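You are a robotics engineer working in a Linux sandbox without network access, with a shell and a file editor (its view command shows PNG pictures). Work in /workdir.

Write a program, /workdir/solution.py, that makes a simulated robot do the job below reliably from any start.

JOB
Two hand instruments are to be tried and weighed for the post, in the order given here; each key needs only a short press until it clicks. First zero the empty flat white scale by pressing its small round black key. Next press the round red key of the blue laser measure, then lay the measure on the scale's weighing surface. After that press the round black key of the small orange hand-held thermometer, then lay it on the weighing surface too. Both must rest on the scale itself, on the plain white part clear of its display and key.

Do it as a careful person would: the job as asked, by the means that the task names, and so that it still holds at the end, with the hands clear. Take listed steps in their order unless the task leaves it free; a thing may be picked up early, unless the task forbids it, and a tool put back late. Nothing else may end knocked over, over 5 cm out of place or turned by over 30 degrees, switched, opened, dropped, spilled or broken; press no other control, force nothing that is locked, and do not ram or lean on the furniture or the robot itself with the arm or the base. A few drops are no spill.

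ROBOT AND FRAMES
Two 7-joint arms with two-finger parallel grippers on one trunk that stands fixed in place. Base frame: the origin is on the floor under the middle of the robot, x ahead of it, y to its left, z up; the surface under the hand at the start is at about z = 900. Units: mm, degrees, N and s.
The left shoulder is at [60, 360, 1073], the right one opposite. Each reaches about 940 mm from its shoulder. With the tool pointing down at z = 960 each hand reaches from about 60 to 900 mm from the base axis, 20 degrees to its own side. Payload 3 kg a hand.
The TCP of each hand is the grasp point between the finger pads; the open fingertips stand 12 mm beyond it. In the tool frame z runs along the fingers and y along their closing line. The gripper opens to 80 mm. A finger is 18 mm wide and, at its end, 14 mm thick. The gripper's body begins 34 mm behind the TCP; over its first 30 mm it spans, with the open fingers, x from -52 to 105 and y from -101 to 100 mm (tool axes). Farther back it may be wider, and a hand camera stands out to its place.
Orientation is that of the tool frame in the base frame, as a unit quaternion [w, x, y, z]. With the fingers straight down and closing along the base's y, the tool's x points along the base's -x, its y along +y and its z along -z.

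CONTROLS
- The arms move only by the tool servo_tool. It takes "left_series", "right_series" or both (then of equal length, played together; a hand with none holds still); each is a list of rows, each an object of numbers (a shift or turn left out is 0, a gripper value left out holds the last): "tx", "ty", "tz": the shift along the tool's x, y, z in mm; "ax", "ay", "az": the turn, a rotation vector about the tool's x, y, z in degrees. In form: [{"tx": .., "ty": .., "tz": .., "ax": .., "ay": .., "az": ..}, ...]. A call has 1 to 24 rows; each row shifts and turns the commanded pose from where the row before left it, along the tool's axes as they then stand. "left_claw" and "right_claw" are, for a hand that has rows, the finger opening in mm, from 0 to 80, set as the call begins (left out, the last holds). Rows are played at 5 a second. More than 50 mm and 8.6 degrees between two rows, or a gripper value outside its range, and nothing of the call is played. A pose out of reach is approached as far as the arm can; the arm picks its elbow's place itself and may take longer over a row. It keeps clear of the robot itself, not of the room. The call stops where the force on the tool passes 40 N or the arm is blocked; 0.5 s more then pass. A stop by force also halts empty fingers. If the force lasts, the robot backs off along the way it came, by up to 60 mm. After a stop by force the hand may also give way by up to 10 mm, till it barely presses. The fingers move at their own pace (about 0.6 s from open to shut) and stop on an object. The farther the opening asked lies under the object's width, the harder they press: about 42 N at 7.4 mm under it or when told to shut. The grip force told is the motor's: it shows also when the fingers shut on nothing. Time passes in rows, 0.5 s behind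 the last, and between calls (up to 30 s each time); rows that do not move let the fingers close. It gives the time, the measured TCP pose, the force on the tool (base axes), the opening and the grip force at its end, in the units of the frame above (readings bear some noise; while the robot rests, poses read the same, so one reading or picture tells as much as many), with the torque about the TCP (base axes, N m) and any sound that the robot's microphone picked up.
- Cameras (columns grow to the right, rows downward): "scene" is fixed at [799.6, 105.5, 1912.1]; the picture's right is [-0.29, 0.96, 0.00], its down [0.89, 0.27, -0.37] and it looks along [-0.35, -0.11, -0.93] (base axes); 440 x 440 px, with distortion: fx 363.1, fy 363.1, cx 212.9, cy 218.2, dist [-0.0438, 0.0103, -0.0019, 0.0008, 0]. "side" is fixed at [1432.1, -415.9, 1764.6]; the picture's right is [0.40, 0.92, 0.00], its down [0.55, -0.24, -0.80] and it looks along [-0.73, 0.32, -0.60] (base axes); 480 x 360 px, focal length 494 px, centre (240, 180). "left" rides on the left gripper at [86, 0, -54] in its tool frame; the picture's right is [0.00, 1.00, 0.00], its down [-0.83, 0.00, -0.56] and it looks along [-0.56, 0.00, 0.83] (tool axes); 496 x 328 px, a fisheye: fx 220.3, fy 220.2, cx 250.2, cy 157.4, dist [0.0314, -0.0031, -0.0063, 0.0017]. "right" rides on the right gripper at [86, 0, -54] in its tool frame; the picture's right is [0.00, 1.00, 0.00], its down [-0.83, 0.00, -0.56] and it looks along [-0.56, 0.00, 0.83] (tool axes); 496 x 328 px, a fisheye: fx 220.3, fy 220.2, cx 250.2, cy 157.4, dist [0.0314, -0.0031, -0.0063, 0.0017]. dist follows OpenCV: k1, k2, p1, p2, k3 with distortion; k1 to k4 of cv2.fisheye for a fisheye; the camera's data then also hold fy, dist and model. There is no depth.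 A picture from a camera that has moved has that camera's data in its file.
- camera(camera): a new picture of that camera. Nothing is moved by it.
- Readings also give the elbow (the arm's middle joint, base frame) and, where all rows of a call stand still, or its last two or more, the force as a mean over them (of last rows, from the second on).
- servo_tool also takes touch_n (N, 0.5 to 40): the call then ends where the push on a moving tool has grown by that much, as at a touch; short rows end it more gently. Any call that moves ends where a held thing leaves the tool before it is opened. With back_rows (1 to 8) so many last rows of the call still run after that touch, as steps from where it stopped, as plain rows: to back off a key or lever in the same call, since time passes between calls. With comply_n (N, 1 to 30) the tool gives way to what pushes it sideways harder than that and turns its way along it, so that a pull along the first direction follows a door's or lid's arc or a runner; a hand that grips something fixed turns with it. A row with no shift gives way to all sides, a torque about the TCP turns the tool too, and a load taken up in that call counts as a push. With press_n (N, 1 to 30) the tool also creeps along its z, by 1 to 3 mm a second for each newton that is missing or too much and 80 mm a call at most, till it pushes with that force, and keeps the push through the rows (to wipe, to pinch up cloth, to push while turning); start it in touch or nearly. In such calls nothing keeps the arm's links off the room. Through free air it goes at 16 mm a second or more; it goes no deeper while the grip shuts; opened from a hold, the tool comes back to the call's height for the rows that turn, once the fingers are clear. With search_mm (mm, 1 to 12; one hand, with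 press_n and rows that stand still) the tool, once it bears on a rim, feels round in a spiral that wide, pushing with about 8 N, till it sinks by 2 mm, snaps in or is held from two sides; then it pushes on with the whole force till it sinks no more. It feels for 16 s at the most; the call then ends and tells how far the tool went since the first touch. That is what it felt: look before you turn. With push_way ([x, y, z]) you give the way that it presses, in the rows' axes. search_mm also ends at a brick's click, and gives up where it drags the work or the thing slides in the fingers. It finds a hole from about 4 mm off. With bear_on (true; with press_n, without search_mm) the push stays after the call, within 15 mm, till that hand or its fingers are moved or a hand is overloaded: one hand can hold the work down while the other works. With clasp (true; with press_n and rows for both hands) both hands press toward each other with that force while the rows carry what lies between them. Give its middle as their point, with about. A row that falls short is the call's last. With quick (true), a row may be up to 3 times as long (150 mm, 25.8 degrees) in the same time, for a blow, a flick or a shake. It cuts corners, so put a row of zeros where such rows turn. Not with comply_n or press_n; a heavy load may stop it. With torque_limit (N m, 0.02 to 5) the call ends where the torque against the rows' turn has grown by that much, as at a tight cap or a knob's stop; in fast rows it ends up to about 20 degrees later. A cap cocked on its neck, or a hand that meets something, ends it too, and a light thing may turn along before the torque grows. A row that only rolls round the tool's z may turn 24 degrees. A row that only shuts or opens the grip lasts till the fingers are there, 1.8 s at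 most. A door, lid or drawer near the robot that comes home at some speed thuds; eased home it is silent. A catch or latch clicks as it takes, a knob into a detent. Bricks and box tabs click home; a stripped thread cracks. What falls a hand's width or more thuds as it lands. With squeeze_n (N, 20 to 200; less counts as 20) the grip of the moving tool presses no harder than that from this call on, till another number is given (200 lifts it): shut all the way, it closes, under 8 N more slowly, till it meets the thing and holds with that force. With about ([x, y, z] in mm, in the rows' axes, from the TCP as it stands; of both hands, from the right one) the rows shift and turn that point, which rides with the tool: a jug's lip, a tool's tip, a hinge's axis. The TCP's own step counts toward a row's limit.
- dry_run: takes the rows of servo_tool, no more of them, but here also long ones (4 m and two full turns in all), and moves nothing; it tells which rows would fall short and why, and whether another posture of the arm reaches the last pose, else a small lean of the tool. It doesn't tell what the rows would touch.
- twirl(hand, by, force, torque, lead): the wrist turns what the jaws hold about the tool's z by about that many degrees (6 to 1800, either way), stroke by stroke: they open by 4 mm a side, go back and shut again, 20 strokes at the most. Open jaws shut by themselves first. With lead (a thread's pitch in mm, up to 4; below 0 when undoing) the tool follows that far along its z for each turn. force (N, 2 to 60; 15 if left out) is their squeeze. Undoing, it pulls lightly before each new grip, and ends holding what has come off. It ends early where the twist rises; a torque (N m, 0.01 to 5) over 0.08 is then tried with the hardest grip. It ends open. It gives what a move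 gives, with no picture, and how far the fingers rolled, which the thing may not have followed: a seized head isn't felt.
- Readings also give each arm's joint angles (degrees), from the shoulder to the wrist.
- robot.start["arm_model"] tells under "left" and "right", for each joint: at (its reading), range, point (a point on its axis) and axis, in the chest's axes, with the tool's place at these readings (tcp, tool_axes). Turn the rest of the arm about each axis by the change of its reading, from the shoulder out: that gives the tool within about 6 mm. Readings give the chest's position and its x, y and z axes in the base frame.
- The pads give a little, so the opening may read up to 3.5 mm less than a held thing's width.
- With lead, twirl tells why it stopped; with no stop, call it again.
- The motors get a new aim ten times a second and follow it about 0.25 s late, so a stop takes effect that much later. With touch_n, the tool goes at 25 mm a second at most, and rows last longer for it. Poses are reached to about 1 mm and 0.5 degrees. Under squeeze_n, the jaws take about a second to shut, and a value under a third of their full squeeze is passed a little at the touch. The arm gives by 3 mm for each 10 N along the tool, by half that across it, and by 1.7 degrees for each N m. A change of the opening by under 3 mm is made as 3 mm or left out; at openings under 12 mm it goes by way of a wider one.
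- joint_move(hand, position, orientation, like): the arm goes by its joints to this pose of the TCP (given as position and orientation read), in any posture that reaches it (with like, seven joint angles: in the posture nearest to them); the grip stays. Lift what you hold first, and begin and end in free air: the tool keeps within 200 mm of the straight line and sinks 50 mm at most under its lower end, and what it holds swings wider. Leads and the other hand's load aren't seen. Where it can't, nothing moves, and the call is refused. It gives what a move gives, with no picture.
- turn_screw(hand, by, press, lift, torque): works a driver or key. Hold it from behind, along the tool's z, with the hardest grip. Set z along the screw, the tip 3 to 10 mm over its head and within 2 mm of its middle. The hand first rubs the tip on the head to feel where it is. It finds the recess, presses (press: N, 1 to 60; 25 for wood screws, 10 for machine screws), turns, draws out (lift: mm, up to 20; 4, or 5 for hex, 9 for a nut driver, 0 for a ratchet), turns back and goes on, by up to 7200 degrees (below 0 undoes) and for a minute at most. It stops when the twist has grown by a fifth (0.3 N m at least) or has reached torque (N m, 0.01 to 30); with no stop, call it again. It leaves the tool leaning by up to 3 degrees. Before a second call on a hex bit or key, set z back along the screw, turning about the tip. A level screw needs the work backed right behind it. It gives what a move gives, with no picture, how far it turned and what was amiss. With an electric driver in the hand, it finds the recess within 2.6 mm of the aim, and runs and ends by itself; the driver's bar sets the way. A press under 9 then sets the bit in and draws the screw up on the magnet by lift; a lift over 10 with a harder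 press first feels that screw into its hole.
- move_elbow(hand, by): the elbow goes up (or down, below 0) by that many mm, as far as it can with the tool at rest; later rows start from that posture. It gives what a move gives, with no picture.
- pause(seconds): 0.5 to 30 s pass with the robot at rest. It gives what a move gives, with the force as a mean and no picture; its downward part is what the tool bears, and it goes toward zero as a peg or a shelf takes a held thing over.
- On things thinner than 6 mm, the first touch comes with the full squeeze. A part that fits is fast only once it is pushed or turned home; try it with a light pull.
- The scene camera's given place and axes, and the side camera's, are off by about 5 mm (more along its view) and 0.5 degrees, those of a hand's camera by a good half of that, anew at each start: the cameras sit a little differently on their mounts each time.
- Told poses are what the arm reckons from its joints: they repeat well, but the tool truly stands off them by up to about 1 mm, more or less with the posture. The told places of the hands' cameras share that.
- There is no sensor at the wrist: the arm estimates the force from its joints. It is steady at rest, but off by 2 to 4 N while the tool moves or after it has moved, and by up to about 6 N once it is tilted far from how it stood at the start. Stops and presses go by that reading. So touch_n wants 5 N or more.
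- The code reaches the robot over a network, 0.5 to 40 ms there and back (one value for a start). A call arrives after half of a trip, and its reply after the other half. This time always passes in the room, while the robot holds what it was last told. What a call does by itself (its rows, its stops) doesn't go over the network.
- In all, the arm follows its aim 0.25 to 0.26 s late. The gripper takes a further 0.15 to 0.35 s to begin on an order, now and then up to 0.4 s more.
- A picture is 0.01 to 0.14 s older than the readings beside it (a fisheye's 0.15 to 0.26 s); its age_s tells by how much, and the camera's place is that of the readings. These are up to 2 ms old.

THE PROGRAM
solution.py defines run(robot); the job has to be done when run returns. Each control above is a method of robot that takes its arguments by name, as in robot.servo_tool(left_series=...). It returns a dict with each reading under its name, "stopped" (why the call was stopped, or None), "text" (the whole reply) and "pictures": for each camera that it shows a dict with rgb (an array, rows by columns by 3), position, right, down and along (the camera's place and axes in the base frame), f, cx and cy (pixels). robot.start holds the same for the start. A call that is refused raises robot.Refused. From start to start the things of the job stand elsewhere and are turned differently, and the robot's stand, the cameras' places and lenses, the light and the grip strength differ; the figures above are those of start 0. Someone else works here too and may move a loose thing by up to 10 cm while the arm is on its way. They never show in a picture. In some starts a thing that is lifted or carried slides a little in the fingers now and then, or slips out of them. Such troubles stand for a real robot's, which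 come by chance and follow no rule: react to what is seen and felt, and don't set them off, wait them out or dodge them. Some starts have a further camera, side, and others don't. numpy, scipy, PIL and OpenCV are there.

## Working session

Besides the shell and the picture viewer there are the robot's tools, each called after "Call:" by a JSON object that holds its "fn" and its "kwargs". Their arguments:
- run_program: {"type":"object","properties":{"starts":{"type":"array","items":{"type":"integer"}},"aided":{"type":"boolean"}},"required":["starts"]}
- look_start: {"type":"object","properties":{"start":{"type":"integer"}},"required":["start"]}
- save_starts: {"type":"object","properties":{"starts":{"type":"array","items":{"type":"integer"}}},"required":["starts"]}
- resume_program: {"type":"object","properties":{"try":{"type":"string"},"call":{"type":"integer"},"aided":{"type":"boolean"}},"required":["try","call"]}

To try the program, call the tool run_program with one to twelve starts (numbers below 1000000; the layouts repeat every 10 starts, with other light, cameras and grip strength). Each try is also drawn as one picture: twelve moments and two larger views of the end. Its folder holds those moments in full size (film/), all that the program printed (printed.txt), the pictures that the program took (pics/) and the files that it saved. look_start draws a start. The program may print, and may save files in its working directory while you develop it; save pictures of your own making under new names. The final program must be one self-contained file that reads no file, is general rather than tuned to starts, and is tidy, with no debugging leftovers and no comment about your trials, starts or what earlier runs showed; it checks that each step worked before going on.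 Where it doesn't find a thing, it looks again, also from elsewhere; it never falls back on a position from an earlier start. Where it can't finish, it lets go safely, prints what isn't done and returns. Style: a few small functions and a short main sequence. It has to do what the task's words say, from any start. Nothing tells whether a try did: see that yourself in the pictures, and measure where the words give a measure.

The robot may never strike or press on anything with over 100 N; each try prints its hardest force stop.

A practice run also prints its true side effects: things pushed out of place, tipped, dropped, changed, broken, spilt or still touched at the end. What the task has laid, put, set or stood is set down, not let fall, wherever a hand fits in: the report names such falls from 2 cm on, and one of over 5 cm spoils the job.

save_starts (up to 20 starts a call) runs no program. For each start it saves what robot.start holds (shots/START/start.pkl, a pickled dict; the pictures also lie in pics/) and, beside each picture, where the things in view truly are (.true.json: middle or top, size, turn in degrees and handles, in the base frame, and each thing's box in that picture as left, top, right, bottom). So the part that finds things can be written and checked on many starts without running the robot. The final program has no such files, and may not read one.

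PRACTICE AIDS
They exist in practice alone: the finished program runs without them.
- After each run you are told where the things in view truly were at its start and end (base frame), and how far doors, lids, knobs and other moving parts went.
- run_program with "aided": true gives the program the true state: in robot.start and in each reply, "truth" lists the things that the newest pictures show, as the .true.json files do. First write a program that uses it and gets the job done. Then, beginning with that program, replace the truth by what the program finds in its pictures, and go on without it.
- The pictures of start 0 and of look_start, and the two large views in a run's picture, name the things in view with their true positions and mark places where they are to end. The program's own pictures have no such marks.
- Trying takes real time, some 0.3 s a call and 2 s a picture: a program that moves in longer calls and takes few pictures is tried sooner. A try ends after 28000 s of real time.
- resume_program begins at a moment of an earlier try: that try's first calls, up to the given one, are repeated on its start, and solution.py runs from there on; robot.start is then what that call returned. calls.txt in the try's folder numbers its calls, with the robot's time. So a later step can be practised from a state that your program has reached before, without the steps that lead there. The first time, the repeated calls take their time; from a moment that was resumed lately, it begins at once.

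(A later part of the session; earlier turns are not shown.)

Call:
{"fn": "run_program", "kwargs": {"starts": [2000,2011,2022,2033,2044,2055,2066,2077,2088,2099]}}

```text
start 2000: the program ran to its end; ended at 119 s after 84 calls; force stops 0; side effects: none; picture: runs/013_start2000/film.png
truly, at the start (base frame, mm): grout scale tare button middle [524.0, -105.0, 919.0], slid to -0.0 (shut 0.0, open 2.0); laser measure key middle [556.0, -342.0, 932.0], slid to -0.0 (shut 0.0, open 3.0); laser measure middle [567.0, -336.0, 914.0], turned -61.0 degrees; grout scale pan top [628.0, -50.0, 918.0], turned -90.0 degrees; thermometer key middle [587.0, 373.0, 936.0], slid to -0.0 (shut 0.0, open 3.0); infrared thermometer middle [573.0, 358.0, 916.0], turned 137.0 degrees; first batten screw middle [785.0, 260.0, 956.0], slid to 0.0 (shut 0.0, open 29.0); second batten screw middle [785.0, 180.0, 956.0], slid to 0.0 (shut 0.0, open 29.0); third batten screw middle [785.0, 100.0, 956.0], slid to 0.0 (shut 0.0, open 29.0); fixing batten middle [785.0, 180.0, 920.0], turned -90.0 degrees; old cabinet rail middle [900.0, 180.0, 919.0], turned -90.0 degrees; pinned back panel middle [815.0, 470.0, 916.0], turned -90.0 degrees; grout scale middle [610.0, -50.0, 909.0], turned -90.0 degrees; moisture meter switch middle [792.0, -397.0, 932.0], slid to 0.0 (shut 0.0, open 12.0); pipe detector switch middle [785.0, -487.0, 938.0], slid to 0.0 (shut 0.0, open 12.0); second dowel middle [945.0, 420.0, 948.0], slid to 0.0 (shut 0.0, open 16.0)
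truly, at the end (base frame, mm): grout scale tare button middle [524.0, -105.0, 919.0], slid to -0.0 (shut 0.0, open 2.0); laser measure key middle [667.0, -62.0, 950.0], slid to -0.0 (shut 0.0, open 3.0); laser measure middle [667.0, -50.0, 932.0], turned 0.0 degrees; grout scale pan top [628.0, -50.0, 918.0], turned -90.0 degrees; thermometer key middle [588.0, -29.0, 954.0], slid to -0.0 (shut 0.0, open 3.0); infrared thermometer middle [588.0, -49.0, 934.0], turned -180.0 degrees; first batten screw middle [785.0, 260.0, 956.0], slid to 0.0 (shut 0.0, open 29.0); second batten screw middle [785.0, 180.0, 956.0], slid to 0.0 (shut 0.0, open 29.0); moisture meter switch middle [792.0, -397.0, 932.0], slid to 0.0 (shut 0.0, open 12.0); fixing batten middle [785.0, 180.0, 920.0], turned -90.0 degrees; third batten screw middle [785.0, 100.0, 956.0], slid to 0.0 (shut 0.0, open 29.0); grout scale middle [610.0, -50.0, 909.0], turned -90.0 degrees; pipe detector switch middle [785.0, -487.0, 938.0], slid to 0.0 (shut 0.0, open 12.0); moisture meter middle [827.0, -401.0, 913.0], turned -96.0 degrees; pinned back panel middle [815.0, 470.0, 916.0], turned -90.0 degrees; pipe detector middle [830.0, -485.0, 916.0], turned -87.0 degrees
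truly, parts that move: grout scale tare button slides from 0 (shut) to 2 (open) mm: -0 at the start, -0 to -0 on the way, -0 at the end; laser measure key slides from 0 (shut) to 3 (open) mm: -0 at the start, -0 to -0 on the way, -0 at the end; thermometer key slides from 0 (shut) to 3 (open) mm: -0 at the start, -0 to -0 on the way, -0 at the end; first batten screw slides from 0 (shut) to 29 (open) mm: 0 at the start, 0 to 0 on the way, 0 at the end; second batten screw slides from 0 (shut) to 29 (open) mm: 0 at the start, 0 to 0 on the way, 0 at the end; third batten screw slides from 0 (shut) to 29 (open) mm: 0 at the start, 0 to 0 on the way, 0 at the end; moisture meter switch slides from 0 (shut) to 12 (open) mm: 0 at the start, 0 to 0 on the way, 0 at the end; pipe detector switch slides from 0 (shut) to 12 (open) mm: 0 at the start, 0 to 0 on the way, 0 at the end
Done: the scale is zeroed, and both instruments are tried and rest on it.

start 2011: the program ran to its end; ended at 110 s after 82 calls; force stops 0; side effects: none; picture: runs/013_start2011/film.png
truly, at the start (base frame, mm): grout scale tare button middle [574.0, -55.0, 919.0], slid to -0.0 (shut 0.0, open 2.0); laser measure key middle [603.0, -260.0, 932.0], slid to -0.0 (shut 0.0, open 3.0); laser measure middle [592.0, -255.0, 914.0], turned 64.0 degrees; grout scale pan top [678.0, 0.0, 918.0], turned -90.0 degrees; thermometer key middle [626.0, 370.0, 936.0], slid to -0.0 (shut 0.0, open 3.0); infrared thermometer middle [643.0, 359.0, 916.0], turned -122.0 degrees; grout scale middle [660.0, 0.0, 909.0], turned -90.0 degrees; first batten screw middle [835.0, 310.0, 956.0], slid to 0.0 (shut 0.0, open 29.0); second batten screw middle [835.0, 230.0, 956.0], slid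 to 0.0 (shut 0.0, open 29.0)
truly, at the end (base frame, mm): grout scale tare button middle [574.0, -55.0, 919.0], slid to -0.0 (shut 0.0, open 2.0); laser measure key middle [718.0, 12.0, 950.0], slid to -0.0 (shut 0.0, open 3.0); laser measure middle [718.0, 0.0, 932.0], turned 180.0 degrees; grout scale pan top [678.0, 0.0, 918.0], turned -90.0 degrees; thermometer key middle [638.0, 18.0, 954.0], slid to -0.0 (shut 0.0, open 3.0); infrared thermometer middle [638.0, -2.0, 934.0], turned -180.0 degrees; first batten screw middle [835.0, 310.0, 956.0], slid to 0.0 (shut 0.0, open 29.0); second batten screw middle [835.0, 230.0, 956.0], slid to 0.0 (shut 0.0, open 29.0); moisture meter switch middle [842.0, -347.0, 932.0], slid to 0.0 (shut 0.0, open 12.0); third batten screw middle [835.0, 150.0, 956.0], slid to 0.0 (shut 0.0, open 29.0); fixing batten middle [835.0, 230.0, 920.0], turned -90.0 degrees; pipe detector switch middle [835.0, -438.0, 938.0], slid to 0.0 (shut 0.0, open 12.0); moisture meter middle [877.0, -351.0, 913.0], turned -96.0 degrees; grout scale middle [660.0, 0.0, 909.0], turned -90.0 degrees
truly, parts that move: grout scale tare button slides from 0 (shut) to 2 (open) mm: -0 at the start, -0 to -0 on the way, -0 at the end; laser measure key slides from 0 (shut) to 3 (open) mm: -0 at the start, -0 to -0 on the way, -0 at the end; thermometer key slides from 0 (shut) to 3 (open) mm: -0 at the start, -0 to -0 on the way, -0 at the end; first batten screw slides from 0 (shut) to 29 (open) mm: 0 at the start, 0 to 0 on the way, 0 at the end; second batten screw slides from 0 (shut) to 29 (open) mm: 0 at the start, 0 to 0 on the way, 0 at the end; third batten screw slides from 0 (shut) to 29 (open) mm: 0 at the start, 0 to 0 on the way, 0 at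 the end; moisture meter switch slides from 0 (shut) to 12 (open) mm: 0 at the start, 0 to 0 on the way, 0 at the end; pipe detector switch slides from 0 (shut) to 12 (open) mm: 0 at the start, 0 to 0 on the way, 0 at the end
Done: the scale is zeroed, and both instruments are tried and rest on it.

start 2022: the program ran to its end; ended at 128 s after 103 calls; force stops 0; side effects: none; picture: runs/013_start2022/film.png
truly, at the start (base frame, mm): grout scale tare button middle [624.0, -55.0, 919.0], slid to -0.0 (shut 0.0, open 2.0); laser measure key middle [679.0, -144.0, 932.0], slid to -0.0 (shut 0.0, open 3.0); laser measure middle [668.0, -140.0, 914.0], turned 73.0 degrees; grout scale pan top [728.0, 0.0, 918.0], turned -90.0 degrees; thermometer key middle [645.0, 221.0, 936.0], slid to -0.0 (shut 0.0, open 3.0); infrared thermometer middle [660.0, 208.0, 916.0], turned -131.0 degrees; moisture meter switch middle [892.0, -347.0, 932.0], slid to 0.0 (shut 0.0, open 12.0); grout scale middle [710.0, 0.0, 909.0], turned -90.0 degrees; pipe detector switch middle [885.0, -438.0, 938.0], slid to 0.0 (shut 0.0, open 12.0); moisture meter middle [927.0, -351.0, 913.0], turned -96.0 degrees; second batten screw middle [885.0, 230.0, 956.0], slid to 0.0 (shut 0.0, open 29.0); third batten screw middle [885.0, 150.0, 956.0], slid to 0.0 (shut 0.0, open 29.0); first batten screw middle [885.0, 310.0, 956.0], slid to 0.0 (shut 0.0, open 29.0); pipe detector middle [930.0, -435.0, 916.0], turned -87.0 degrees; fixing batten middle [885.0, 230.0, 920.0], turned -90.0 degrees; marked side panel middle [935.0, -65.0, 909.0], turned -90.0 degrees
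truly, at the end (base frame, mm): grout scale tare button middle [624.0, -55.0, 919.0], slid to -0.0 (shut 0.0, open 2.0); laser measure key middle [769.0, 10.0, 950.0], slid to -0.0 (shut 0.0, open 3.0); laser measure middle [768.0, -2.0, 932.0], turned 179.0 degrees; grout scale pan top [728.0, 0.0, 918.0], turned -90.0 degrees; thermometer key middle [687.0, 21.0, 954.0], slid to -0.0 (shut 0.0, open 3.0); infrared thermometer middle [687.0, 1.0, 934.0], turned 180.0 degrees; first batten screw middle [885.0, 310.0, 956.0], slid to 0.0 (shut 0.0, open 29.0); second batten screw middle [885.0, 230.0, 956.0], slid to 0.0 (shut 0.0, open 29.0); moisture meter switch middle [892.0, -347.0, 932.0], slid to 0.0 (shut 0.0, open 12.0); third batten screw middle [885.0, 150.0, 956.0], slid to 0.0 (shut 0.0, open 29.0)
truly, parts that move: grout scale tare button slides from 0 (shut) to 2 (open) mm: -0 at the start, -0 to -0 on the way, -0 at the end; laser measure key slides from 0 (shut) to 3 (open) mm: -0 at the start, -0 to -0 on the way, -0 at the end; thermometer key slides from 0 (shut) to 3 (open) mm: -0 at the start, -0 to -0 on the way, -0 at the end; moisture meter switch slides from 0 (shut) to 12 (open) mm: 0 at the start, 0 to 0 on the way, 0 at the end; pipe detector switch slides from 0 (shut) to 12 (open) mm: 0 at the start, 0 to 0 on the way, 0 at the end; second batten screw slides from 0 (shut) to 29 (open) mm: 0 at the start, 0 to 0 on the way, 0 at the end; third batten screw slides from 0 (shut) to 29 (open) mm: 0 at the start, 0 to 0 on the way, 0 at the end; first batten screw slides from 0 (shut) to 29 (open) mm: 0 at the start, 0 to 0 on the way, 0 at the end
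The thermometer is not in its slot yet.
Done: the scale is zeroed, and both instruments are tried and rest on it.

start 2033: the program ran to its end; ended at 106 s after 80 calls; force stops 0; side effects: none; picture: runs/013_start2033/film.png
truly, at the start (base frame, mm): grout scale tare button middle [524.0, -55.0, 919.0], slid to -0.0 (shut 0.0, open 2.0); laser measure key middle [572.0, -142.0, 932.0], slid to -0.0 (shut 0.0, open 3.0); laser measure middle [584.0, -145.0, 914.0], turned -105.0 degrees; grout scale pan top [628.0, 0.0, 918.0], turned -90.0 degrees; thermometer key middle [564.0, 235.0, 936.0], slid to -0.0 (shut 0.0, open 3.0); infrared thermometer middle [574.0, 218.0, 916.0], turned -150.0 degrees; first batten screw middle [785.0, 310.0, 956.0], slid to 0.0 (shut 0.0, open 29.0); grout scale middle [610.0, 0.0, 909.0], turned -90.0 degrees; second batten screw middle [785.0, 230.0, 956.0], slid to 0.0 (shut 0.0, open 29.0); fixing batten middle [785.0, 230.0, 920.0], turned -90.0 degrees; third batten screw middle [785.0, 150.0, 956.0], slid to 0.0 (shut 0.0, open 29.0); moisture meter switch middle [792.0, -347.0, 932.0], slid to 0.0 (shut 0.0, open 12.0); marked side panel middle [835.0, -65.0, 909.0], turned -90.0 degrees; moisture meter middle [827.0, -351.0, 913.0], turned -96.0 degrees; pipe detector switch middle [785.0, -438.0, 938.0], slid to 0.0 (shut 0.0, open 12.0); pinned back panel middle [815.0, 520.0, 916.0], turned -90.0 degrees
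truly, at the end (base frame, mm): grout scale tare button middle [524.0, -55.0, 919.0], slid to -0.0 (shut 0.0, open 2.0); laser measure key middle [668.0, -10.0, 950.0], slid to -0.0 (shut 0.0, open 3.0); laser measure middle [668.0, 2.0, 932.0], turned 1.0 degrees; grout scale pan top [628.0, 0.0, 918.0], turned -90.0 degrees; thermometer key middle [589.0, 21.0, 954.0], slid to -0.0 (shut 0.0, open 3.0); infrared thermometer middle [589.0, 1.0, 934.0], turned 180.0 degrees; first batten screw middle [785.0, 310.0, 956.0], slid to 0.0 (shut 0.0, open 29.0); second batten screw middle [785.0, 230.0, 956.0], slid to 0.0 (shut 0.0, open 29.0); moisture meter switch middle [792.0, -347.0, 932.0], slid to 0.0 (shut 0.0, open 12.0); third batten screw middle [785.0, 150.0, 956.0], slid to 0.0 (shut 0.0, open 29.0); fixing batten middle [785.0, 230.0, 920.0], turned -90.0 degrees; moisture meter middle [827.0, -351.0, 913.0], turned -96.0 degrees; pipe detector middle [830.0, -435.0, 916.0], turned -87.0 degrees; grout scale middle [610.0, 0.0, 909.0], turned -90.0 degrees
truly, parts that move: grout scale tare button slides from 0 (shut) to 2 (open) mm: -0 at the start, -0 to -0 on the way, -0 at the end; laser measure key slides from 0 (shut) to 3 (open) mm: -0 at the start, -0 to -0 on the way, -0 at the end; thermometer key slides from 0 (shut) to 3 (open) mm: -0 at the start, -0 to -0 on the way, -0 at the end; first batten screw slides from 0 (shut) to 29 (open) mm: 0 at the start, 0 to 0 on the way, 0 at the end; second batten screw slides from 0 (shut) to 29 (open) mm: 0 at the start, 0 to 0 on the way, 0 at the end; third batten screw slides from 0 (shut) to 29 (open) mm: 0 at the start, 0 to 0 on the way, 0 at the end; moisture meter switch slides from 0 (shut)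 to 12 (open) mm: 0 at the start, 0 to 0 on the way, 0 at the end; pipe detector switch slides from 0 (shut) to 12 (open) mm: 0 at the start, 0 to 0 on the way, 0 at the end
Done: the scale is zeroed, and both instruments are tried and rest on it.

start 2044: the program ran to its end; ended at 108 s after 86 calls; force stops 0; side effects: none; picture: runs/013_start2044/film.png
truly, at the start (base frame, mm): grout scale tare button middle [624.0, -55.0, 919.0], slid to -0.0 (shut 0.0, open 2.0); laser measure key middle [787.0, -231.0, 932.0], slid to -0.0 (shut 0.0, open 3.0); laser measure middle [788.0, -219.0, 914.0], turned -7.0 degrees; grout scale pan top [728.0, 0.0, 918.0], turned -90.0 degrees; thermometer key middle [670.0, 421.0, 936.0], slid to -0.0 (shut 0.0, open 3.0); infrared thermometer middle [666.0, 402.0, 916.0], turned 168.0 degrees; grout scale middle [710.0, 0.0, 909.0], turned -90.0 degrees; moisture meter switch middle [892.0, -347.0, 932.0], slid to 0.0 (shut 0.0, open 12.0); first batten screw middle [885.0, 310.0, 956.0], slid to 0.0 (shut 0.0, open 29.0); second batten screw middle [885.0, 230.0, 956.0], slid to 0.0 (shut 0.0, open 29.0); pipe detector switch middle [885.0, -438.0, 938.0], slid to 0.0 (shut 0.0, open 12.0); moisture meter middle [927.0, -351.0, 913.0], turned -96.0 degrees; third batten screw middle [885.0, 150.0, 956.0], slid to 0.0 (shut 0.0, open 29.0); fixing batten middle [885.0, 230.0, 920.0], turned -90.0 degrees
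truly, at the end (base frame, mm): grout scale tare button middle [624.0, -55.0, 919.0], slid to -0.0 (shut 0.0, open 2.0); laser measure key middle [768.0, -15.0, 950.0], slid to -0.0 (shut 0.0, open 3.0); laser measure middle [768.0, -3.0, 932.0], turned 0.0 degrees; grout scale pan top [728.0, 0.0, 918.0], turned -90.0 degrees; thermometer key middle [688.0, 19.0, 954.0], slid to -0.0 (shut 0.0, open 3.0); infrared thermometer middle [688.0, -1.0, 934.0], turned -179.0 degrees; first batten screw middle [885.0, 310.0, 956.0], slid to 0.0 (shut 0.0, open 29.0); second batten screw middle [885.0, 230.0, 956.0], slid to 0.0 (shut 0.0, open 29.0); moisture meter switch middle [892.0, -347.0, 932.0], slid to 0.0 (shut 0.0, open 12.0); third batten screw middle [885.0, 150.0, 956.0], slid to 0.0 (shut 0.0, open 29.0); fixing batten middle [885.0, 230.0, 920.0], turned -90.0 degrees
truly, parts that move: grout scale tare button slides from 0 (shut) to 2 (open) mm: -0 at the start, -0 to -0 on the way, -0 at the end; laser measure key slides from 0 (shut) to 3 (open) mm: -0 at the start, -0 to -0 on the way, -0 at the end; thermometer key slides from 0 (shut) to 3 (open) mm: -0 at the start, -0 to -0 on the way, -0 at the end; moisture meter switch slides from 0 (shut) to 12 (open) mm: 0 at the start, 0 to 0 on the way, 0 at the end; first batten screw slides from 0 (shut) to 29 (open) mm: 0 at the start, 0 to 0 on the way, 0 at the end; second batten screw slides from 0 (shut) to 29 (open) mm: 0 at the start, 0 to 0 on the way, 0 at the end; pipe detector switch slides from 0 (shut) to 12 (open) mm: 0 at the start, 0 to 0 on the way, 0 at the end; third batten screw slides from 0 (shut) to 29 (open) mm: 0 at the start, 0 to 0 on the way, 0 at the end
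Done: the scale is zeroed, and both instruments are tried and rest on it.

start 2055: the program ran to its end; ended at 116 s after 83 calls; force stops 0; side effects: none; picture: runs/013_start2055/film.png
truly, at the start (base frame, mm): grout scale tare button middle [574.0, -55.0, 919.0], slid to -0.0 (shut 0.0, open 2.0); laser measure key middle [606.0, -274.0, 932.0], slid to -0.0 (shut 0.0, open 3.0); laser measure middle [602.0, -262.0, 914.0], turned 17.0 degrees; grout scale pan top [678.0, 0.0, 918.0], turned -90.0 degrees; thermometer key middle [626.0, 348.0, 936.0], slid to -0.0 (shut 0.0, open 3.0); infrared thermometer middle [623.0, 328.0, 916.0], turned 170.0 degrees; second batten screw middle [835.0, 230.0, 956.0], slid to 0.0 (shut 0.0, open 29.0); third batten screw middle [835.0, 150.0, 956.0], slid to 0.0 (shut 0.0, open 29.0); moisture meter switch middle [842.0, -347.0, 932.0], slid to 0.0 (shut 0.0, open 12.0); first batten screw middle [835.0, 310.0, 956.0], slid to 0.0 (shut 0.0, open 29.0); grout scale middle [660.0, 0.0, 909.0], turned -90.0 degrees; fixing batten middle [835.0, 230.0, 920.0], turned -90.0 degrees; pipe detector switch middle [835.0, -438.0, 938.0], slid to 0.0 (shut 0.0, open 12.0); moisture meter middle [877.0, -351.0, 913.0], turned -96.0 degrees; pipe detector middle [880.0, -435.0, 916.0], turned -87.0 degrees; old cabinet rail middle [950.0, 230.0, 919.0], turned -90.0 degrees
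truly, at the end (base frame, mm): grout scale tare button middle [574.0, -55.0, 919.0], slid to -0.0 (shut 0.0, open 2.0); laser measure key middle [716.0, -12.0, 950.0], slid to -0.0 (shut 0.0, open 3.0); laser measure middle [716.0, 0.0, 932.0], turned 1.0 degrees; grout scale pan top [678.0, 0.0, 918.0], turned -90.0 degrees; thermometer key middle [637.0, 21.0, 954.0], slid to -0.0 (shut 0.0, open 3.0); infrared thermometer middle [637.0, 1.0, 934.0], turned -180.0 degrees; first batten screw middle [835.0, 310.0, 956.0], slid to 0.0 (shut 0.0, open 29.0); second batten screw middle [835.0, 230.0, 956.0], slid to 0.0 (shut 0.0, open 29.0); moisture meter switch middle [842.0, -347.0, 932.0], slid to 0.0 (shut 0.0, open 12.0); third batten screw middle [835.0, 150.0, 956.0], slid to 0.0 (shut 0.0, open 29.0); fixing batten middle [835.0, 230.0, 920.0], turned -90.0 degrees; pipe detector switch middle [835.0, -438.0, 938.0], slid to 0.0 (shut 0.0, open 12.0); moisture meter middle [877.0, -351.0, 913.0], turned -96.0 degrees; grout scale middle [660.0, 0.0, 909.0], turned -90.0 degrees
truly, parts that move: grout scale tare button slides from 0 (shut) to 2 (open) mm: -0 at the start, -0 to -0 on the way, -0 at the end; laser measure key slides from 0 (shut) to 3 (open) mm: -0 at the start, -0 to -0 on the way, -0 at the end; thermometer key slides from 0 (shut) to 3 (open) mm: -0 at the start, -0 to -0 on the way, -0 at the end; second batten screw slides from 0 (shut) to 29 (open) mm: 0 at the start, 0 to 0 on the way, 0 at the end; third batten screw slides from 0 (shut) to 29 (open) mm: 0 at the start, 0 to 0 on the way, 0 at the end; moisture meter switch slides from 0 (shut) to 12 (open) mm: 0 at the start, 0 to 0 on the way, 0 at the end; first batten screw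 slides from 0 (shut) to 29 (open) mm: 0 at the start, 0 to 0 on the way, 0 at the end; pipe detector switch slides from 0 (shut) to 12 (open) mm: 0 at the start, 0 to 0 on the way, 0 at the end
Done: the scale is zeroed, and both instruments are tried and rest on it.

start 2066: the program ran to its end; ended at 112 s after 87 calls; force stops 0; side effects: none; picture: runs/013_start2066/film.png
truly, at the start (base frame, mm): grout scale tare button middle [574.0, -5.0, 919.0], slid to -0.0 (shut 0.0, open 2.0); laser measure key middle [748.0, -274.0, 932.0], slid to -0.0 (shut 0.0, open 3.0); laser measure middle [736.0, -272.0, 914.0], turned 82.0 degrees; grout scale pan top [678.0, 50.0, 918.0], turned -90.0 degrees; thermometer key middle [739.0, 262.0, 936.0], slid to -0.0 (shut 0.0, open 3.0); infrared thermometer middle [723.0, 250.0, 916.0], turned 128.0 degrees; moisture meter switch middle [842.0, -297.0, 932.0], slid to 0.0 (shut 0.0, open 12.0); pipe detector switch middle [835.0, -388.0, 938.0], slid to 0.0 (shut 0.0, open 12.0); grout scale middle [660.0, 50.0, 909.0], turned -90.0 degrees; second batten screw middle [835.0, 280.0, 956.0], slid to 0.0 (shut 0.0, open 29.0); third batten screw middle [835.0, 200.0, 956.0], slid to 0.0 (shut 0.0, open 29.0); moisture meter middle [877.0, -301.0, 913.0], turned -96.0 degrees; first batten screw middle [835.0, 360.0, 956.0], slid to 0.0 (shut 0.0, open 29.0); fixing batten middle [835.0, 280.0, 920.0], turned -90.0 degrees; pipe detector middle [880.0, -385.0, 916.0], turned -87.0 degrees
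truly, at the end (base frame, mm): grout scale tare button middle [574.0, -5.0, 919.0], slid to -0.0 (shut 0.0, open 2.0); laser measure key middle [640.0, 61.0, 950.0], slid to -0.0 (shut 0.0, open 3.0); laser measure middle [640.0, 49.0, 932.0], turned 180.0 degrees; grout scale pan top [678.0, 50.0, 918.0], turned -90.0 degrees; thermometer key middle [717.0, 69.0, 954.0], slid to -0.0 (shut 0.0, open 3.0); infrared thermometer middle [717.0, 49.0, 934.0], turned -180.0 degrees; second batten screw middle [835.0, 280.0, 956.0], slid to 0.0 (shut 0.0, open 29.0); first batten screw middle [835.0, 360.0, 956.0], slid to 0.0 (shut 0.0, open 29.0); third batten screw middle [835.0, 200.0, 956.0], slid to 0.0 (shut 0.0, open 29.0); moisture meter switch middle [842.0, -297.0, 932.0], slid to 0.0 (shut 0.0, open 12.0); pipe detector switch middle [835.0, -388.0, 938.0], slid to 0.0 (shut 0.0, open 12.0); fixing batten middle [835.0, 280.0, 920.0], turned -90.0 degrees; grout scale middle [660.0, 50.0, 909.0], turned -90.0 degrees; moisture meter middle [877.0, -301.0, 913.0], turned -96.0 degrees; pipe detector middle [880.0, -385.0, 916.0], turned -87.0 degrees
truly, parts that move: grout scale tare button slides from 0 (shut) to 2 (open) mm: -0 at the start, -0 to -0 on the way, -0 at the end; laser measure key slides from 0 (shut) to 3 (open) mm: -0 at the start, -0 to -0 on the way, -0 at the end; thermometer key slides from 0 (shut) to 3 (open) mm: -0 at the start, -0 to -0 on the way, -0 at the end; moisture meter switch slides from 0 (shut) to 12 (open) mm: 0 at the start, 0 to 0 on the way, 0 at the end; pipe detector switch slides from 0 (shut) to 12 (open) mm: 0 at the start, 0 to 0 on the way, 0 at the end; second batten screw slides from 0 (shut) to 29 (open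) mm: 0 at the start, 0 to 0 on the way, 0 at the end; third batten screw slides from 0 (shut) to 29 (open) mm: 0 at the start, 0 to 0 on the way, 0 at the end; first batten screw slides from 0 (shut) to 29 (open) mm: 0 at the start, 0 to 0 on the way, 0 at the end
Done: the scale is zeroed, and both instruments are tried and rest on it.

start 2077: the program ran to its end; ended at 108 s after 88 calls; force stops 0; side effects: none; picture: runs/013_start2077/film.png
truly, at the start (base frame, mm): grout scale tare button middle [624.0, -5.0, 919.0], slid to -0.0 (shut 0.0, open 2.0); laser measure key middle [656.0, -140.0, 932.0], slid to -0.0 (shut 0.0, open 3.0); laser measure middle [645.0, -143.0, 914.0], turned 106.0 degrees; grout scale pan top [728.0, 50.0, 918.0], turned -90.0 degrees; thermometer key middle [786.0, 318.0, 936.0], slid to -0.0 (shut 0.0, open 3.0); infrared thermometer middle [775.0, 302.0, 916.0], turned 146.0 degrees; first batten screw middle [885.0, 360.0, 956.0], slid to 0.0 (shut 0.0, open 29.0); second batten screw middle [885.0, 280.0, 956.0], slid to 0.0 (shut 0.0, open 29.0); fixing batten middle [885.0, 280.0, 920.0], turned -90.0 degrees; third batten screw middle [885.0, 200.0, 956.0], slid to 0.0 (shut 0.0, open 29.0); grout scale middle [710.0, 50.0, 909.0], turned -90.0 degrees; pinned back panel middle [915.0, 570.0, 916.0], turned -90.0 degrees; moisture meter switch middle [892.0, -297.0, 932.0], slid to 0.0 (shut 0.0, open 12.0)
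truly, at the end (base frame, mm): grout scale tare button middle [624.0, -5.0, 919.0], slid to -0.0 (shut 0.0, open 2.0); laser measure key middle [689.0, 61.0, 950.0], slid to -0.0 (shut 0.0, open 3.0); laser measure middle [689.0, 49.0, 932.0], turned -180.0 degrees; grout scale pan top [728.0, 50.0, 918.0], turned -90.0 degrees; thermometer key middle [770.0, 73.0, 954.0], slid to -0.0 (shut 0.0, open 3.0); infrared thermometer middle [770.0, 53.0, 934.0], turned 180.0 degrees; second batten screw middle [885.0, 280.0, 956.0], slid to 0.0 (shut 0.0, open 29.0); first batten screw middle [885.0, 360.0, 956.0], slid to 0.0 (shut 0.0, open 29.0); grout scale middle [710.0, 50.0, 909.0], turned -90.0 degrees; third batten screw middle [885.0, 200.0, 956.0], slid to 0.0 (shut 0.0, open 29.0); pipe detector switch middle [885.0, -388.0, 938.0], slid to 0.0 (shut 0.0, open 12.0); moisture meter switch middle [892.0, -297.0, 932.0], slid to 0.0 (shut 0.0, open 12.0); fixing batten middle [885.0, 280.0, 920.0], turned -90.0 degrees
truly, parts that move: grout scale tare button slides from 0 (shut) to 2 (open) mm: -0 at the start, -0 to -0 on the way, -0 at the end; laser measure key slides from 0 (shut) to 3 (open) mm: -0 at the start, -0 to -0 on the way, -0 at the end; thermometer key slides from 0 (shut) to 3 (open) mm: -0 at the start, -0 to -0 on the way, -0 at the end; first batten screw slides from 0 (shut) to 29 (open) mm: 0 at the start, 0 to 0 on the way, 0 at the end; second batten screw slides from 0 (shut) to 29 (open) mm: 0 at the start, 0 to 0 on the way, 0 at the end; third batten screw slides from 0 (shut) to 29 (open) mm: 0 at the start, 0 to 0 on the way, 0 at the end; moisture meter switch slides from 0 (shut) to 12 (open) mm: 0 at the start, 0 to 0 on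 the way, 0 at the end; pipe detector switch slides from 0 (shut) to 12 (open) mm: 0 at the start, 0 to 0 on the way, 0 at the end
Done: the scale is zeroed, and both instruments are tried and rest on it.

start 2088: the program ran to its end; ended at 124 s after 95 calls; force stops 0; side effects: none; picture: runs/013_start2088/film.png
truly, at the start (base frame, mm): grout scale tare button middle [624.0, -5.0, 919.0], slid to -0.0 (shut 0.0, open 2.0); laser measure key middle [629.0, -224.0, 932.0], slid to -0.0 (shut 0.0, open 3.0); laser measure middle [632.0, -212.0, 914.0], turned -14.0 degrees; grout scale pan top [728.0, 50.0, 918.0], turned -90.0 degrees; thermometer key middle [718.0, 213.0, 936.0], slid to -0.0 (shut 0.0, open 3.0); infrared thermometer middle [704.0, 228.0, 916.0], turned 43.0 degrees; grout scale middle [710.0, 50.0, 909.0], turned -90.0 degrees; moisture meter switch middle [892.0, -297.0, 932.0], slid to 0.0 (shut 0.0, open 12.0); pipe detector switch middle [885.0, -387.0, 938.0], slid to 0.0 (shut 0.0, open 12.0); third batten screw middle [885.0, 200.0, 956.0], slid to 0.0 (shut 0.0, open 29.0); second batten screw middle [885.0, 280.0, 956.0], slid to 0.0 (shut 0.0, open 29.0); moisture meter middle [927.0, -301.0, 913.0], turned -96.0 degrees; fixing batten middle [885.0, 280.0, 920.0], turned -90.0 degrees; first batten screw middle [885.0, 360.0, 956.0], slid to 0.0 (shut 0.0, open 29.0)
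truly, at the end (base frame, mm): grout scale tare button middle [624.0, -5.0, 919.0], slid to -0.0 (shut 0.0, open 2.0); laser measure key middle [690.0, 37.0, 950.0], slid to -0.0 (shut 0.0, open 3.0); laser measure middle [690.0, 49.0, 932.0], turned 0.0 degrees; grout scale pan top [728.0, 50.0, 918.0], turned -90.0 degrees; thermometer key middle [768.0, 32.0, 954.0], slid to -0.0 (shut 0.0, open 3.0); infrared thermometer middle [768.0, 52.0, 934.0], turned 0.0 degrees; grout scale middle [710.0, 50.0, 909.0], turned -90.0 degrees; third batten screw middle [885.0, 200.0, 956.0], slid to 0.0 (shut 0.0, open 29.0); pipe detector switch middle [885.0, -387.0, 938.0], slid to 0.0 (shut 0.0, open 12.0); moisture meter switch middle [892.0, -297.0, 932.0], slid to 0.0 (shut 0.0, open 12.0); fixing batten middle [885.0, 280.0, 920.0], turned -90.0 degrees
truly, parts that move: grout scale tare button slides from 0 (shut) to 2 (open) mm: -0 at the start, -0 to -0 on the way, -0 at the end; laser measure key slides from 0 (shut) to 3 (open) mm: -0 at the start, -0 to -0 on the way, -0 at the end; thermometer key slides from 0 (shut) to 3 (open) mm: -0 at the start, -0 to -0 on the way, -0 at the end; moisture meter switch slides from 0 (shut) to 12 (open) mm: 0 at the start, 0 to 0 on the way, 0 at the end; pipe detector switch slides from 0 (shut) to 12 (open) mm: 0 at the start, 0 to 0 on the way, 0 at the end; third batten screw slides from 0 (shut) to 29 (open) mm: 0 at the start, 0 to 0 on the way, 0 at the end; second batten screw slides from 0 (shut) to 29 (open) mm: 0 at the start, 0 to 0 on the way, 0 at the end; first batten screw slides from 0 (shut) to 29 (open) mm: 0 at the start, 0 to 0 on the way, 0 at the end
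Done: the scale is zeroed, and both instruments are tried and rest on it.

start 2099: the program ran to its end; ended at 112 s after 89 calls; force stops 1, the hardest at 40 N; side effects: none; picture: runs/013_start2099/film.png
truly, at the start (base frame, mm): grout scale tare button middle [524.0, -105.0, 919.0], slid to -0.0 (shut 0.0, open 2.0); laser measure key middle [620.0, -327.0, 932.0], slid to -0.0 (shut 0.0, open 3.0); laser measure middle [622.0, -339.0, 914.0], turned -171.0 degrees; grout scale pan top [628.0, -50.0, 918.0], turned -90.0 degrees; thermometer key middle [584.0, 327.0, 936.0], slid to -0.0 (shut 0.0, open 3.0); infrared thermometer middle [596.0, 343.0, 916.0], turned -38.0 degrees; second batten screw middle [785.0, 180.0, 956.0], slid to 0.0 (shut 0.0, open 29.0); first batten screw middle [785.0, 260.0, 956.0], slid to 0.0 (shut 0.0, open 29.0); third batten screw middle [785.0, 100.0, 956.0], slid to 0.0 (shut 0.0, open 29.0); fixing batten middle [785.0, 180.0, 920.0], turned -90.0 degrees; grout scale middle [610.0, -50.0, 909.0], turned -90.0 degrees; old cabinet rail middle [900.0, 180.0, 919.0], turned -90.0 degrees; moisture meter switch middle [792.0, -397.0, 932.0], slid to 0.0 (shut 0.0, open 12.0); pinned back panel middle [815.0, 470.0, 916.0], turned -90.0 degrees; pipe detector switch middle [785.0, -487.0, 938.0], slid to 0.0 (shut 0.0, open 12.0); moisture meter middle [827.0, -401.0, 913.0], turned -96.0 degrees
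truly, at the end (base frame, mm): grout scale tare button middle [524.0, -105.0, 919.0], slid to -0.0 (shut 0.0, open 2.0); laser measure key middle [668.0, -38.0, 950.0], slid to -0.0 (shut 0.0, open 3.0); laser measure middle [668.0, -50.0, 932.0], turned 180.0 degrees; grout scale pan top [628.0, -50.0, 918.0], turned -90.0 degrees; thermometer key middle [588.0, -70.0, 954.0], slid to -0.0 (shut 0.0, open 3.0); infrared thermometer middle [588.0, -50.0, 934.0], turned 1.0 degrees; first batten screw middle [785.0, 260.0, 956.0], slid to 0.0 (shut 0.0, open 29.0); second batten screw middle [785.0, 180.0, 956.0], slid to 0.0 (shut 0.0, open 29.0); moisture meter switch middle [792.0, -397.0, 932.0], slid to 0.0 (shut 0.0, open 12.0); fixing batten middle [785.0, 180.0, 920.0], turned -90.0 degrees; grout scale middle [610.0, -50.0, 909.0], turned -90.0 degrees; third batten screw middle [785.0, 100.0, 956.0], slid to 0.0 (shut 0.0, open 29.0); pipe detector switch middle [785.0, -487.0, 938.0], slid to 0.0 (shut 0.0, open 12.0); moisture meter middle [827.0, -401.0, 913.0], turned -96.0 degrees; pinned back panel middle [815.0, 470.0, 916.0], turned -90.0 degrees; pipe detector middle [830.0, -485.0, 916.0], turned -87.0 degrees
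truly, parts that move: grout scale tare button slides from 0 (shut) to 2 (open) mm: -0 at the start, -0 to -0 on the way, -0 at the end; laser measure key slides from 0 (shut) to 3 (open) mm: -0 at the start, -0 to 1.6 on the way, -0 at the end; thermometer key slides from 0 (shut) to 3 (open) mm: -0 at the start, -0 to -0 on the way, -0 at the end; second batten screw slides from 0 (shut) to 29 (open) mm: 0 at the start, 0 to 0 on the way, 0 at the end; first batten screw slides from 0 (shut) to 29 (open) mm: 0 at the start, 0 to 0 on the way, 0 at the end; third batten screw slides from 0 (shut) to 29 (open) mm: 0 at the start, 0 to 0 on the way, 0 at the end; moisture meter switch slides from 0 (shut) to 12 (open) mm: 0 at the start, 0 to 0 on the way, 0 at the end; pipe detector switch slides from 0 (shut) to 12 (open) mm: 0 at the start, 0 to 0 on the way, 0 at the end
Done: the scale is zeroed, and both instruments are tried and rest on it.
```

```bash
cd /workdir && sed -n 12,32p runs/013_start2099/calls.txt | tr '\n' ';'; cat core.py hook.py > solution.py
```

```text
12 15.0 s camera;13 17.2 s camera;14 23.3 s servo_tool;15 24.2 s servo_tool;16 24.2 s camera;17 24.9 s servo_tool;18 24.9 s camera;19 25.9 s servo_tool;20 28.8 s servo_tool;21 30.1 s servo_tool;22 32.0 s servo_tool;23 32.0 s camera;24 33.9 s servo_tool;25 35.0 s servo_tool;26 35.0 s camera;27 36.2 s servo_tool;28 36.9 s servo_tool;29 38.2 s servo_tool;30 38.2 s camera;31 41.7 s servo_tool;32 42.4 s servo_tool;
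```

Call:
{"fn": "run_program", "kwargs": {"starts": [2099,2022], "aided": true}}

```text
start 2099: the program ran to its end; ended at 141 s after 97 calls; force stops 0; side effects: none; picture: runs/014_start2099/film.png
truly, at the start (base frame, mm): grout scale tare button middle [524.0, -105.0, 919.0], slid to -0.0 (shut 0.0, open 2.0); laser measure key middle [620.0, -327.0, 932.0], slid to -0.0 (shut 0.0, open 3.0); laser measure middle [622.0, -339.0, 914.0], turned -171.0 degrees; grout scale pan top [628.0, -50.0, 918.0], turned -90.0 degrees; thermometer key middle [584.0, 327.0, 936.0], slid to -0.0 (shut 0.0, open 3.0); infrared thermometer middle [596.0, 343.0, 916.0], turned -38.0 degrees; second batten screw middle [785.0, 180.0, 956.0], slid to 0.0 (shut 0.0, open 29.0); first batten screw middle [785.0, 260.0, 956.0], slid to 0.0 (shut 0.0, open 29.0); third batten screw middle [785.0, 100.0, 956.0], slid to 0.0 (shut 0.0, open 29.0); fixing batten middle [785.0, 180.0, 920.0], turned -90.0 degrees; grout scale middle [610.0, -50.0, 909.0], turned -90.0 degrees; old cabinet rail middle [900.0, 180.0, 919.0], turned -90.0 degrees; moisture meter switch middle [792.0, -397.0, 932.0], slid to 0.0 (shut 0.0, open 12.0); pinned back panel middle [815.0, 470.0, 916.0], turned -90.0 degrees; pipe detector switch middle [785.0, -487.0, 938.0], slid to 0.0 (shut 0.0, open 12.0); moisture meter middle [827.0, -401.0, 913.0], turned -96.0 degrees
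truly, at the end (base frame, mm): grout scale tare button middle [524.0, -105.0, 919.0], slid to -0.0 (shut 0.0, open 2.0); laser measure key middle [668.0, -40.0, 950.0], slid to -0.0 (shut 0.0, open 3.0); laser measure middle [668.0, -52.0, 932.0], turned 180.0 degrees; grout scale pan top [628.0, -50.0, 918.0], turned -90.0 degrees; thermometer key middle [589.0, -69.0, 954.0], slid to -0.0 (shut 0.0, open 3.0); infrared thermometer middle [589.0, -49.0, 934.0], turned 0.0 degrees; first batten screw middle [785.0, 260.0, 956.0], slid to 0.0 (shut 0.0, open 29.0); second batten screw middle [785.0, 180.0, 956.0], slid to 0.0 (shut 0.0, open 29.0); moisture meter switch middle [792.0, -397.0, 932.0], slid to 0.0 (shut 0.0, open 12.0); fixing batten middle [785.0, 180.0, 920.0], turned -90.0 degrees; grout scale middle [610.0, -50.0, 909.0], turned -90.0 degrees; third batten screw middle [785.0, 100.0, 956.0], slid to 0.0 (shut 0.0, open 29.0); pipe detector switch middle [785.0, -487.0, 938.0], slid to 0.0 (shut 0.0, open 12.0); moisture meter middle [827.0, -401.0, 913.0], turned -96.0 degrees; pinned back panel middle [815.0, 470.0, 916.0], turned -90.0 degrees; pipe detector middle [830.0, -485.0, 916.0], turned -87.0 degrees
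truly, parts that move: grout scale tare button slides from 0 (shut) to 2 (open) mm: -0 at the start, -0 to -0 on the way, -0 at the end; laser measure key slides from 0 (shut) to 3 (open) mm: -0 at the start, -0 to -0 on the way, -0 at the end; thermometer key slides from 0 (shut) to 3 (open) mm: -0 at the start, -0 to 3 on the way, -0 at the end; second batten screw slides from 0 (shut) to 29 (open) mm: 0 at the start, 0 to 0 on the way, 0 at the end; first batten screw slides from 0 (shut) to 29 (open) mm: 0 at the start, 0 to 0 on the way, 0 at the end; third batten screw slides from 0 (shut) to 29 (open) mm: 0 at the start, 0 to 0 on the way, 0 at the end; moisture meter switch slides from 0 (shut) to 12 (open) mm: 0 at the start, 0 to 0 on the way, 0 at the end; pipe detector switch slides from 0 (shut) to 12 (open) mm: 0 at the start, 0 to 0 on the way, 0 at the end
picks 2 Done: the scale is zeroed, and both instruments are tried and rest on it.

start 2022: the program ran to its end; ended at 133 s after 103 calls; force stops 0; side effects: none; picture: runs/014_start2022/film.png
truly, at the start (base frame, mm): grout scale tare button middle [624.0, -55.0, 919.0], slid to -0.0 (shut 0.0, open 2.0); laser measure key middle [679.0, -144.0, 932.0], slid to -0.0 (shut 0.0, open 3.0); laser measure middle [668.0, -140.0, 914.0], turned 73.0 degrees; grout scale pan top [728.0, 0.0, 918.0], turned -90.0 degrees; thermometer key middle [645.0, 221.0, 936.0], slid to -0.0 (shut 0.0, open 3.0); infrared thermometer middle [660.0, 208.0, 916.0], turned -131.0 degrees; moisture meter switch middle [892.0, -347.0, 932.0], slid to 0.0 (shut 0.0, open 12.0); grout scale middle [710.0, 0.0, 909.0], turned -90.0 degrees; pipe detector switch middle [885.0, -438.0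, 938.0], slid to 0.0 (shut 0.0, open 12.0); moisture meter middle [927.0, -351.0, 913.0], turned -96.0 degrees; second batten screw middle [885.0, 230.0, 956.0], slid to 0.0 (shut 0.0, open 29.0); third batten screw middle [885.0, 150.0, 956.0], slid to 0.0 (shut 0.0, open 29.0); first batten screw middle [885.0, 310.0, 956.0], slid to 0.0 (shut 0.0, open 29.0); pipe detector middle [930.0, -435.0, 916.0], turned -87.0 degrees; fixing batten middle [885.0, 230.0, 920.0], turned -90.0 degrees; marked side panel middle [935.0, -65.0, 909.0], turned -90.0 degrees
truly, at the end (base frame, mm): grout scale tare button middle [624.0, -55.0, 919.0], slid to -0.0 (shut 0.0, open 2.0); laser measure key middle [767.0, 11.0, 950.0], slid to -0.0 (shut 0.0, open 3.0); laser measure middle [767.0, -1.0, 932.0], turned -180.0 degrees; grout scale pan top [728.0, 0.0, 918.0], turned -90.0 degrees; thermometer key middle [689.0, 18.0, 954.0], slid to -0.0 (shut 0.0, open 3.0); infrared thermometer middle [689.0, -2.0, 934.0], turned 180.0 degrees; first batten screw middle [885.0, 310.0, 956.0], slid to 0.0 (shut 0.0, open 29.0); second batten screw middle [885.0, 230.0, 956.0], slid to 0.0 (shut 0.0, open 29.0); moisture meter switch middle [892.0, -347.0, 932.0], slid to 0.0 (shut 0.0, open 12.0); third batten screw middle [885.0, 150.0, 956.0], slid to 0.0 (shut 0.0, open 29.0)
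truly, parts that move: grout scale tare button slides from 0 (shut) to 2 (open) mm: -0 at the start, -0 to -0 on the way, -0 at the end; laser measure key slides from 0 (shut) to 3 (open) mm: -0 at the start, -0 to -0 on the way, -0 at the end; thermometer key slides from 0 (shut) to 3 (open) mm: -0 at the start, -0 to -0 on the way, -0 at the end; moisture meter switch slides from 0 (shut) to 12 (open) mm: 0 at the start, 0 to 0 on the way, 0 at the end; pipe detector switch slides from 0 (shut) to 12 (open) mm: 0 at the start, 0 to 0 on the way, 0 at the end; second batten screw slides from 0 (shut) to 29 (open) mm: 0 at the start, 0 to 0 on the way, 0 at the end; third batten screw slides from 0 (shut) to 29 (open) mm: 0 at the start, 0 to 0 on the way, 0 at the end; first batten screw slides from 0 (shut) to 29 (open) mm: 0 at the start, 0 to 0 on the way, 0 at the end
picks 3 Done: the scale is zeroed, and both instruments are tried and rest on it.
```

```bash
cd /workdir && cp core.py solution.py; sed -n '4,26p' runs/014_start2099/out.txt | cut -c1-200; echo ...; grep -A22 -m1 ' therm ' runs/014_start2099/out.txt | cut -c1-200; echo; echo == 2022; awk '/pick therm/{p=1} p{print}' runs/014_start2022/out.txt | head -14 | cut -c1-165; ls runs/013_start2099/pics | head -20 | tr '\n' ' '
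```

```text
13.3 right [ 524.1 -106.5  949.9] 0.0 ['a touch in row 11; it went on from row 23', 'heard: click']
  17.2 laser  [ 474.  301. 1273.] None 
  17.2 laser  [ 472. -299. 1275.] 1.00 err [-3.2 -2.3  1.4] [ 0.   0.  -0.1] true [622.0, -339.0, 914.0] -171.0 0
  26.5 laser  [ 631. -415. 1032.] 1.00 err [ 1.2 -1.  -1.1] [ 0.   0.  -0.2] true [622.0, -339.0, 914.0] -171.0 0
  28.0 laser  [ 634. -415. 1031.] 1.00 err [ 1.1 -0.6 -1.1] [ 0.   0.  -0.4] true [622.0, -339.0, 914.0] -171.0 0
33.0 right [ 620.9 -328.6  962.4] 0.0 ['a touch in row 13; it went on from row 23', 'heard: click']
  36.0 scale  [ 611. -140. 1142.] 0.98 err [ 3.7 -2.3 -0.1] [ 0.   0.  -0.2] true [610.0, -50.0, 909.0] -90.0 0
pick laser measure
  39.0 laser  [ 636. -426. 1017.] 1.00 err [ 1.3 -0.3  0. ] [ 0.   0.  -0.3] true [622.0, -339.0, 914.0] -171.0 0
  44.1 laser held [ 637. -426.  976.] 1.00 err [ 0.9  0.4 -0.3] [ 0.   0.  -0.2] true [624.0, -339.0, 915.0] -171.0 0
  45.0 laser held [ 635. -426. 1008.] 1.00 err [ 1.3 -0.   0. ] [ 0.   0.  -0.2] true [622.0, -339.0, 947.0] -171.0 0
  47.2 laser held [ 668. -292. 1008.] 1.00 err [ 1.4 -0.3 -0.8] [0.  0.  0.3] true [668.0, -203.0, 946.0] -180.0 0
  49.4 scale  [ 669. -140. 1009.] 0.99 err [ 1.9 -1.4 -0.7] [ 0.   0.  -0.1] true [610.0, -50.0, 909.0] -90.0 0
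  49.4 laser held [ 669. -140. 1008.] 1.00 err [ 1.3 -0.9 -0.9] [ 0.   0.  -0.3] true [670.0, -51.0, 947.0] 180.0 0
53.3 right [668.  -52.9 937.4] 50.0 ['stopped in row 13 (right hand): the force on the tool changed by as much as was asked; the']
  57.4 scale  [ 613. -140. 1144.] 0.95 err [ 0.1 -4.4 -1.6] [ 0.   0.  -0.4] true [610.0, -50.0, 909.0] -90.0 0
  57.4 laser  [ 613. -140. 1144.] 1.00 err [ 1.3 -4.3 -2.5] [ 0.   0.  -0.2] true [668.0, -52.0, 932.0] 180.0 0
  60.4 therm  [ 474.  301. 1273.] 0.89 err [ 13.4  -2.  -29.7] [ 15.4 -11.2   1.3] true [596.0, 343.0, 916.0] -38.0 0
  60.4 therm  [ 471. -300. 1278.] None 
70.6 left [597.1 324.4 949.7] 0.0 ['heard: click']
  70.6 therm  [ 628.  388. 1023.] None 
  78.3 therm  [ 473.  302. 1274.] 0.87 err [ 13.1  -4.1 -32.3] [ 16.3 -14.4   1.6] true [597.0, 343.0, 916.0] -38.0 0
  78.3 therm  [ 471. -300. 1278.] None 
...
  60.4 therm  [ 474.  301. 1273.] 0.89 err [ 13.4  -2.  -29.7] [ 15.4 -11.2   1.3] true [596.0, 343.0, 916.0] -38.0 0
  60.4 therm  [ 471. -300. 1278.] None 
70.6 left [597.1 324.4 949.7] 0.0 ['heard: click']
  70.6 therm  [ 628.  388. 1023.] None 
  78.3 therm  [ 473.  302. 1274.] 0.87 err [ 13.1  -4.1 -32.3] [ 16.3 -14.4   1.6] true [597.0, 343.0, 916.0] -38.0 0
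  78.3 therm  [ 471. -300. 1278.] None 
88.5 left [598.3 322.  949.9] 0.0 ['heard: click']
  88.5 therm  [ 625.  388. 1023.] None 
  96.4 therm  [ 473.  299. 1273.] 1.00 err [ 4.  -4.  -6.8] [0.  0.  0.6] true [596.0, 343.0, 916.0] -38.0 0
  96.4 therm  [ 471. -299. 1278.] None 
  106.0 therm  [ 640.  392. 1027.] 0.99 err [-6.8  1.5 -8.1] [ 0.   0.  -0.1] true [596.0, 343.0, 916.0] -38.0 0
  106.8 therm  [ 630.  397. 1025.] 0.99 err [-7.3  1.  -8.3] [ 0.   0.  -0.6] true [596.0, 343.0, 916.0] -38.0 0
110.6 left [575.8 328.4 966.9] 0.0 ['a touch in row 7; it went on from row 23', 'heard: click']
  114.0 scale  [ 610.   38. 1147.] 0.97 err [-3.4  2.7 -1.7] [ 0.  0. -0.] true [610.0, -50.0, 909.0] -90.0 0
pick thermometer
  117.7 therm  [ 646.  415. 1016.] 0.93 err [-3.9  4.9 -2.3] [ 0.   0.  -0.2] true [596.0, 343.0, 916.0] -38.0 0
  118.4 therm  [ 648.  421. 1024.] 0.94 err [-3.4  4.3 -0.5] [ 0.   0.  -0.1] true [596.0, 343.0, 916.0] -38.0 0
  123.3 therm held [649. 420. 983.] 0.97 err [-3.7  5.1 -0.3] [ 0.   0.  -0.4] true [592.0, 346.0, 917.0] -38.0 0
  124.2 therm held [ 654.  416. 1014.] 0.97 err [-4.   5.  -0.9] [ 0.   0.  -0.4] true [597.0, 342.0, 947.0] -38.0 0
  127.4 therm held [ 590.  194. 1014.] 0.85 err [-4.4  2.2 -0.3] [0.  0.  0.2] true [590.0, 101.0, 947.0] 0.0 0
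  129.6 scale  [ 589.   44. 1013.] 0.90 err [-5.   0.8 -1. ] [ 0.   0.  -0.2] true [610.0, -50.0, 909.0] -90.0 0
  129.6 therm held [ 589.   44. 1013.] 0.82 err [-5.3  1.8 -0.3] [0.  0.  0.2] true [590.0, -49.0, 946.0] 0.0 0
133.1 left [589.4 -47.7 941.1] 45.0 ['stopped in row 11 (left hand): the force on the tool changed by as much as was asked; the ']

== 2022
pick thermometer
  88.9 therm  [ 663.  311. 1018.] 1.00 err [-1.   1.7 -1.5] [0.  0.  0.2] true [734.0, 262.0, 916.0] -124.0 0
  94.4 therm held [663. 310. 973.] 1.00 err [-1.9  1.2 -0. ] [0.  0.  0.2] true [735.0, 263.0, 917.0] -124.0 0
  95.3 therm held [ 664.  310. 1005.] 1.00 err [-1.2  1.2 -0.1] [0.  0.  0.3] true [735.0, 263.0, 949.0] -124.0 0
96.9 left [708.1 195.5 954.7] 1.2 ['stopped in row 5 (left hand): the held thing left the tool; the commanded pose is now the ']
The thermometer has slipped from the fingers.
  99.5 scale  [ 714.   85. 1141.] 0.97 err [2.3 0.3 1.5] [ 0.   0.  -0.5] true [710.0, 0.0, 909.0] -90.0 0
  99.5 therm  [ 714.   84. 1141.] None 
The thermometer is not in its slot yet.
pick thermometer
  103.9 therm  [ 680.  275. 1049.] 1.00 err [ 1.1  2.7 -0.2] [0.  0.  0.3] true [724.0, 230.0, 916.0] -140.0 0
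  109.9 therm  [ 671.  297. 1017.] 1.00 err [-0.   2.6 -0.9] [0.  0.  0.4] true [724.0, 230.0, 916.0] -140.0 0
  115.2 therm held [670. 297. 975.] 1.00 err [-0.4  2.6 -0.3] [0.  0.  0.3] true [725.0, 231.0, 917.0] -140.0 0
  116.2 therm held [ 670.  295. 1008.] 1.00 err [0.1 2.1 0.3] [0.  0.  0.4] true [724.0, 230.0, 950.0] -140.0 0
000_left.json 000_left.png 000_right.json 000_right.png 000_scene.json 000_scene.png 000_side.json 000_side.png 003_left.json 003_left.png 004_right.json 004_right.png 008_right.json 008_right.png 014_left.json 014_left.png 015_right.json 015_right.png 020_right.json 020_right.png 
```

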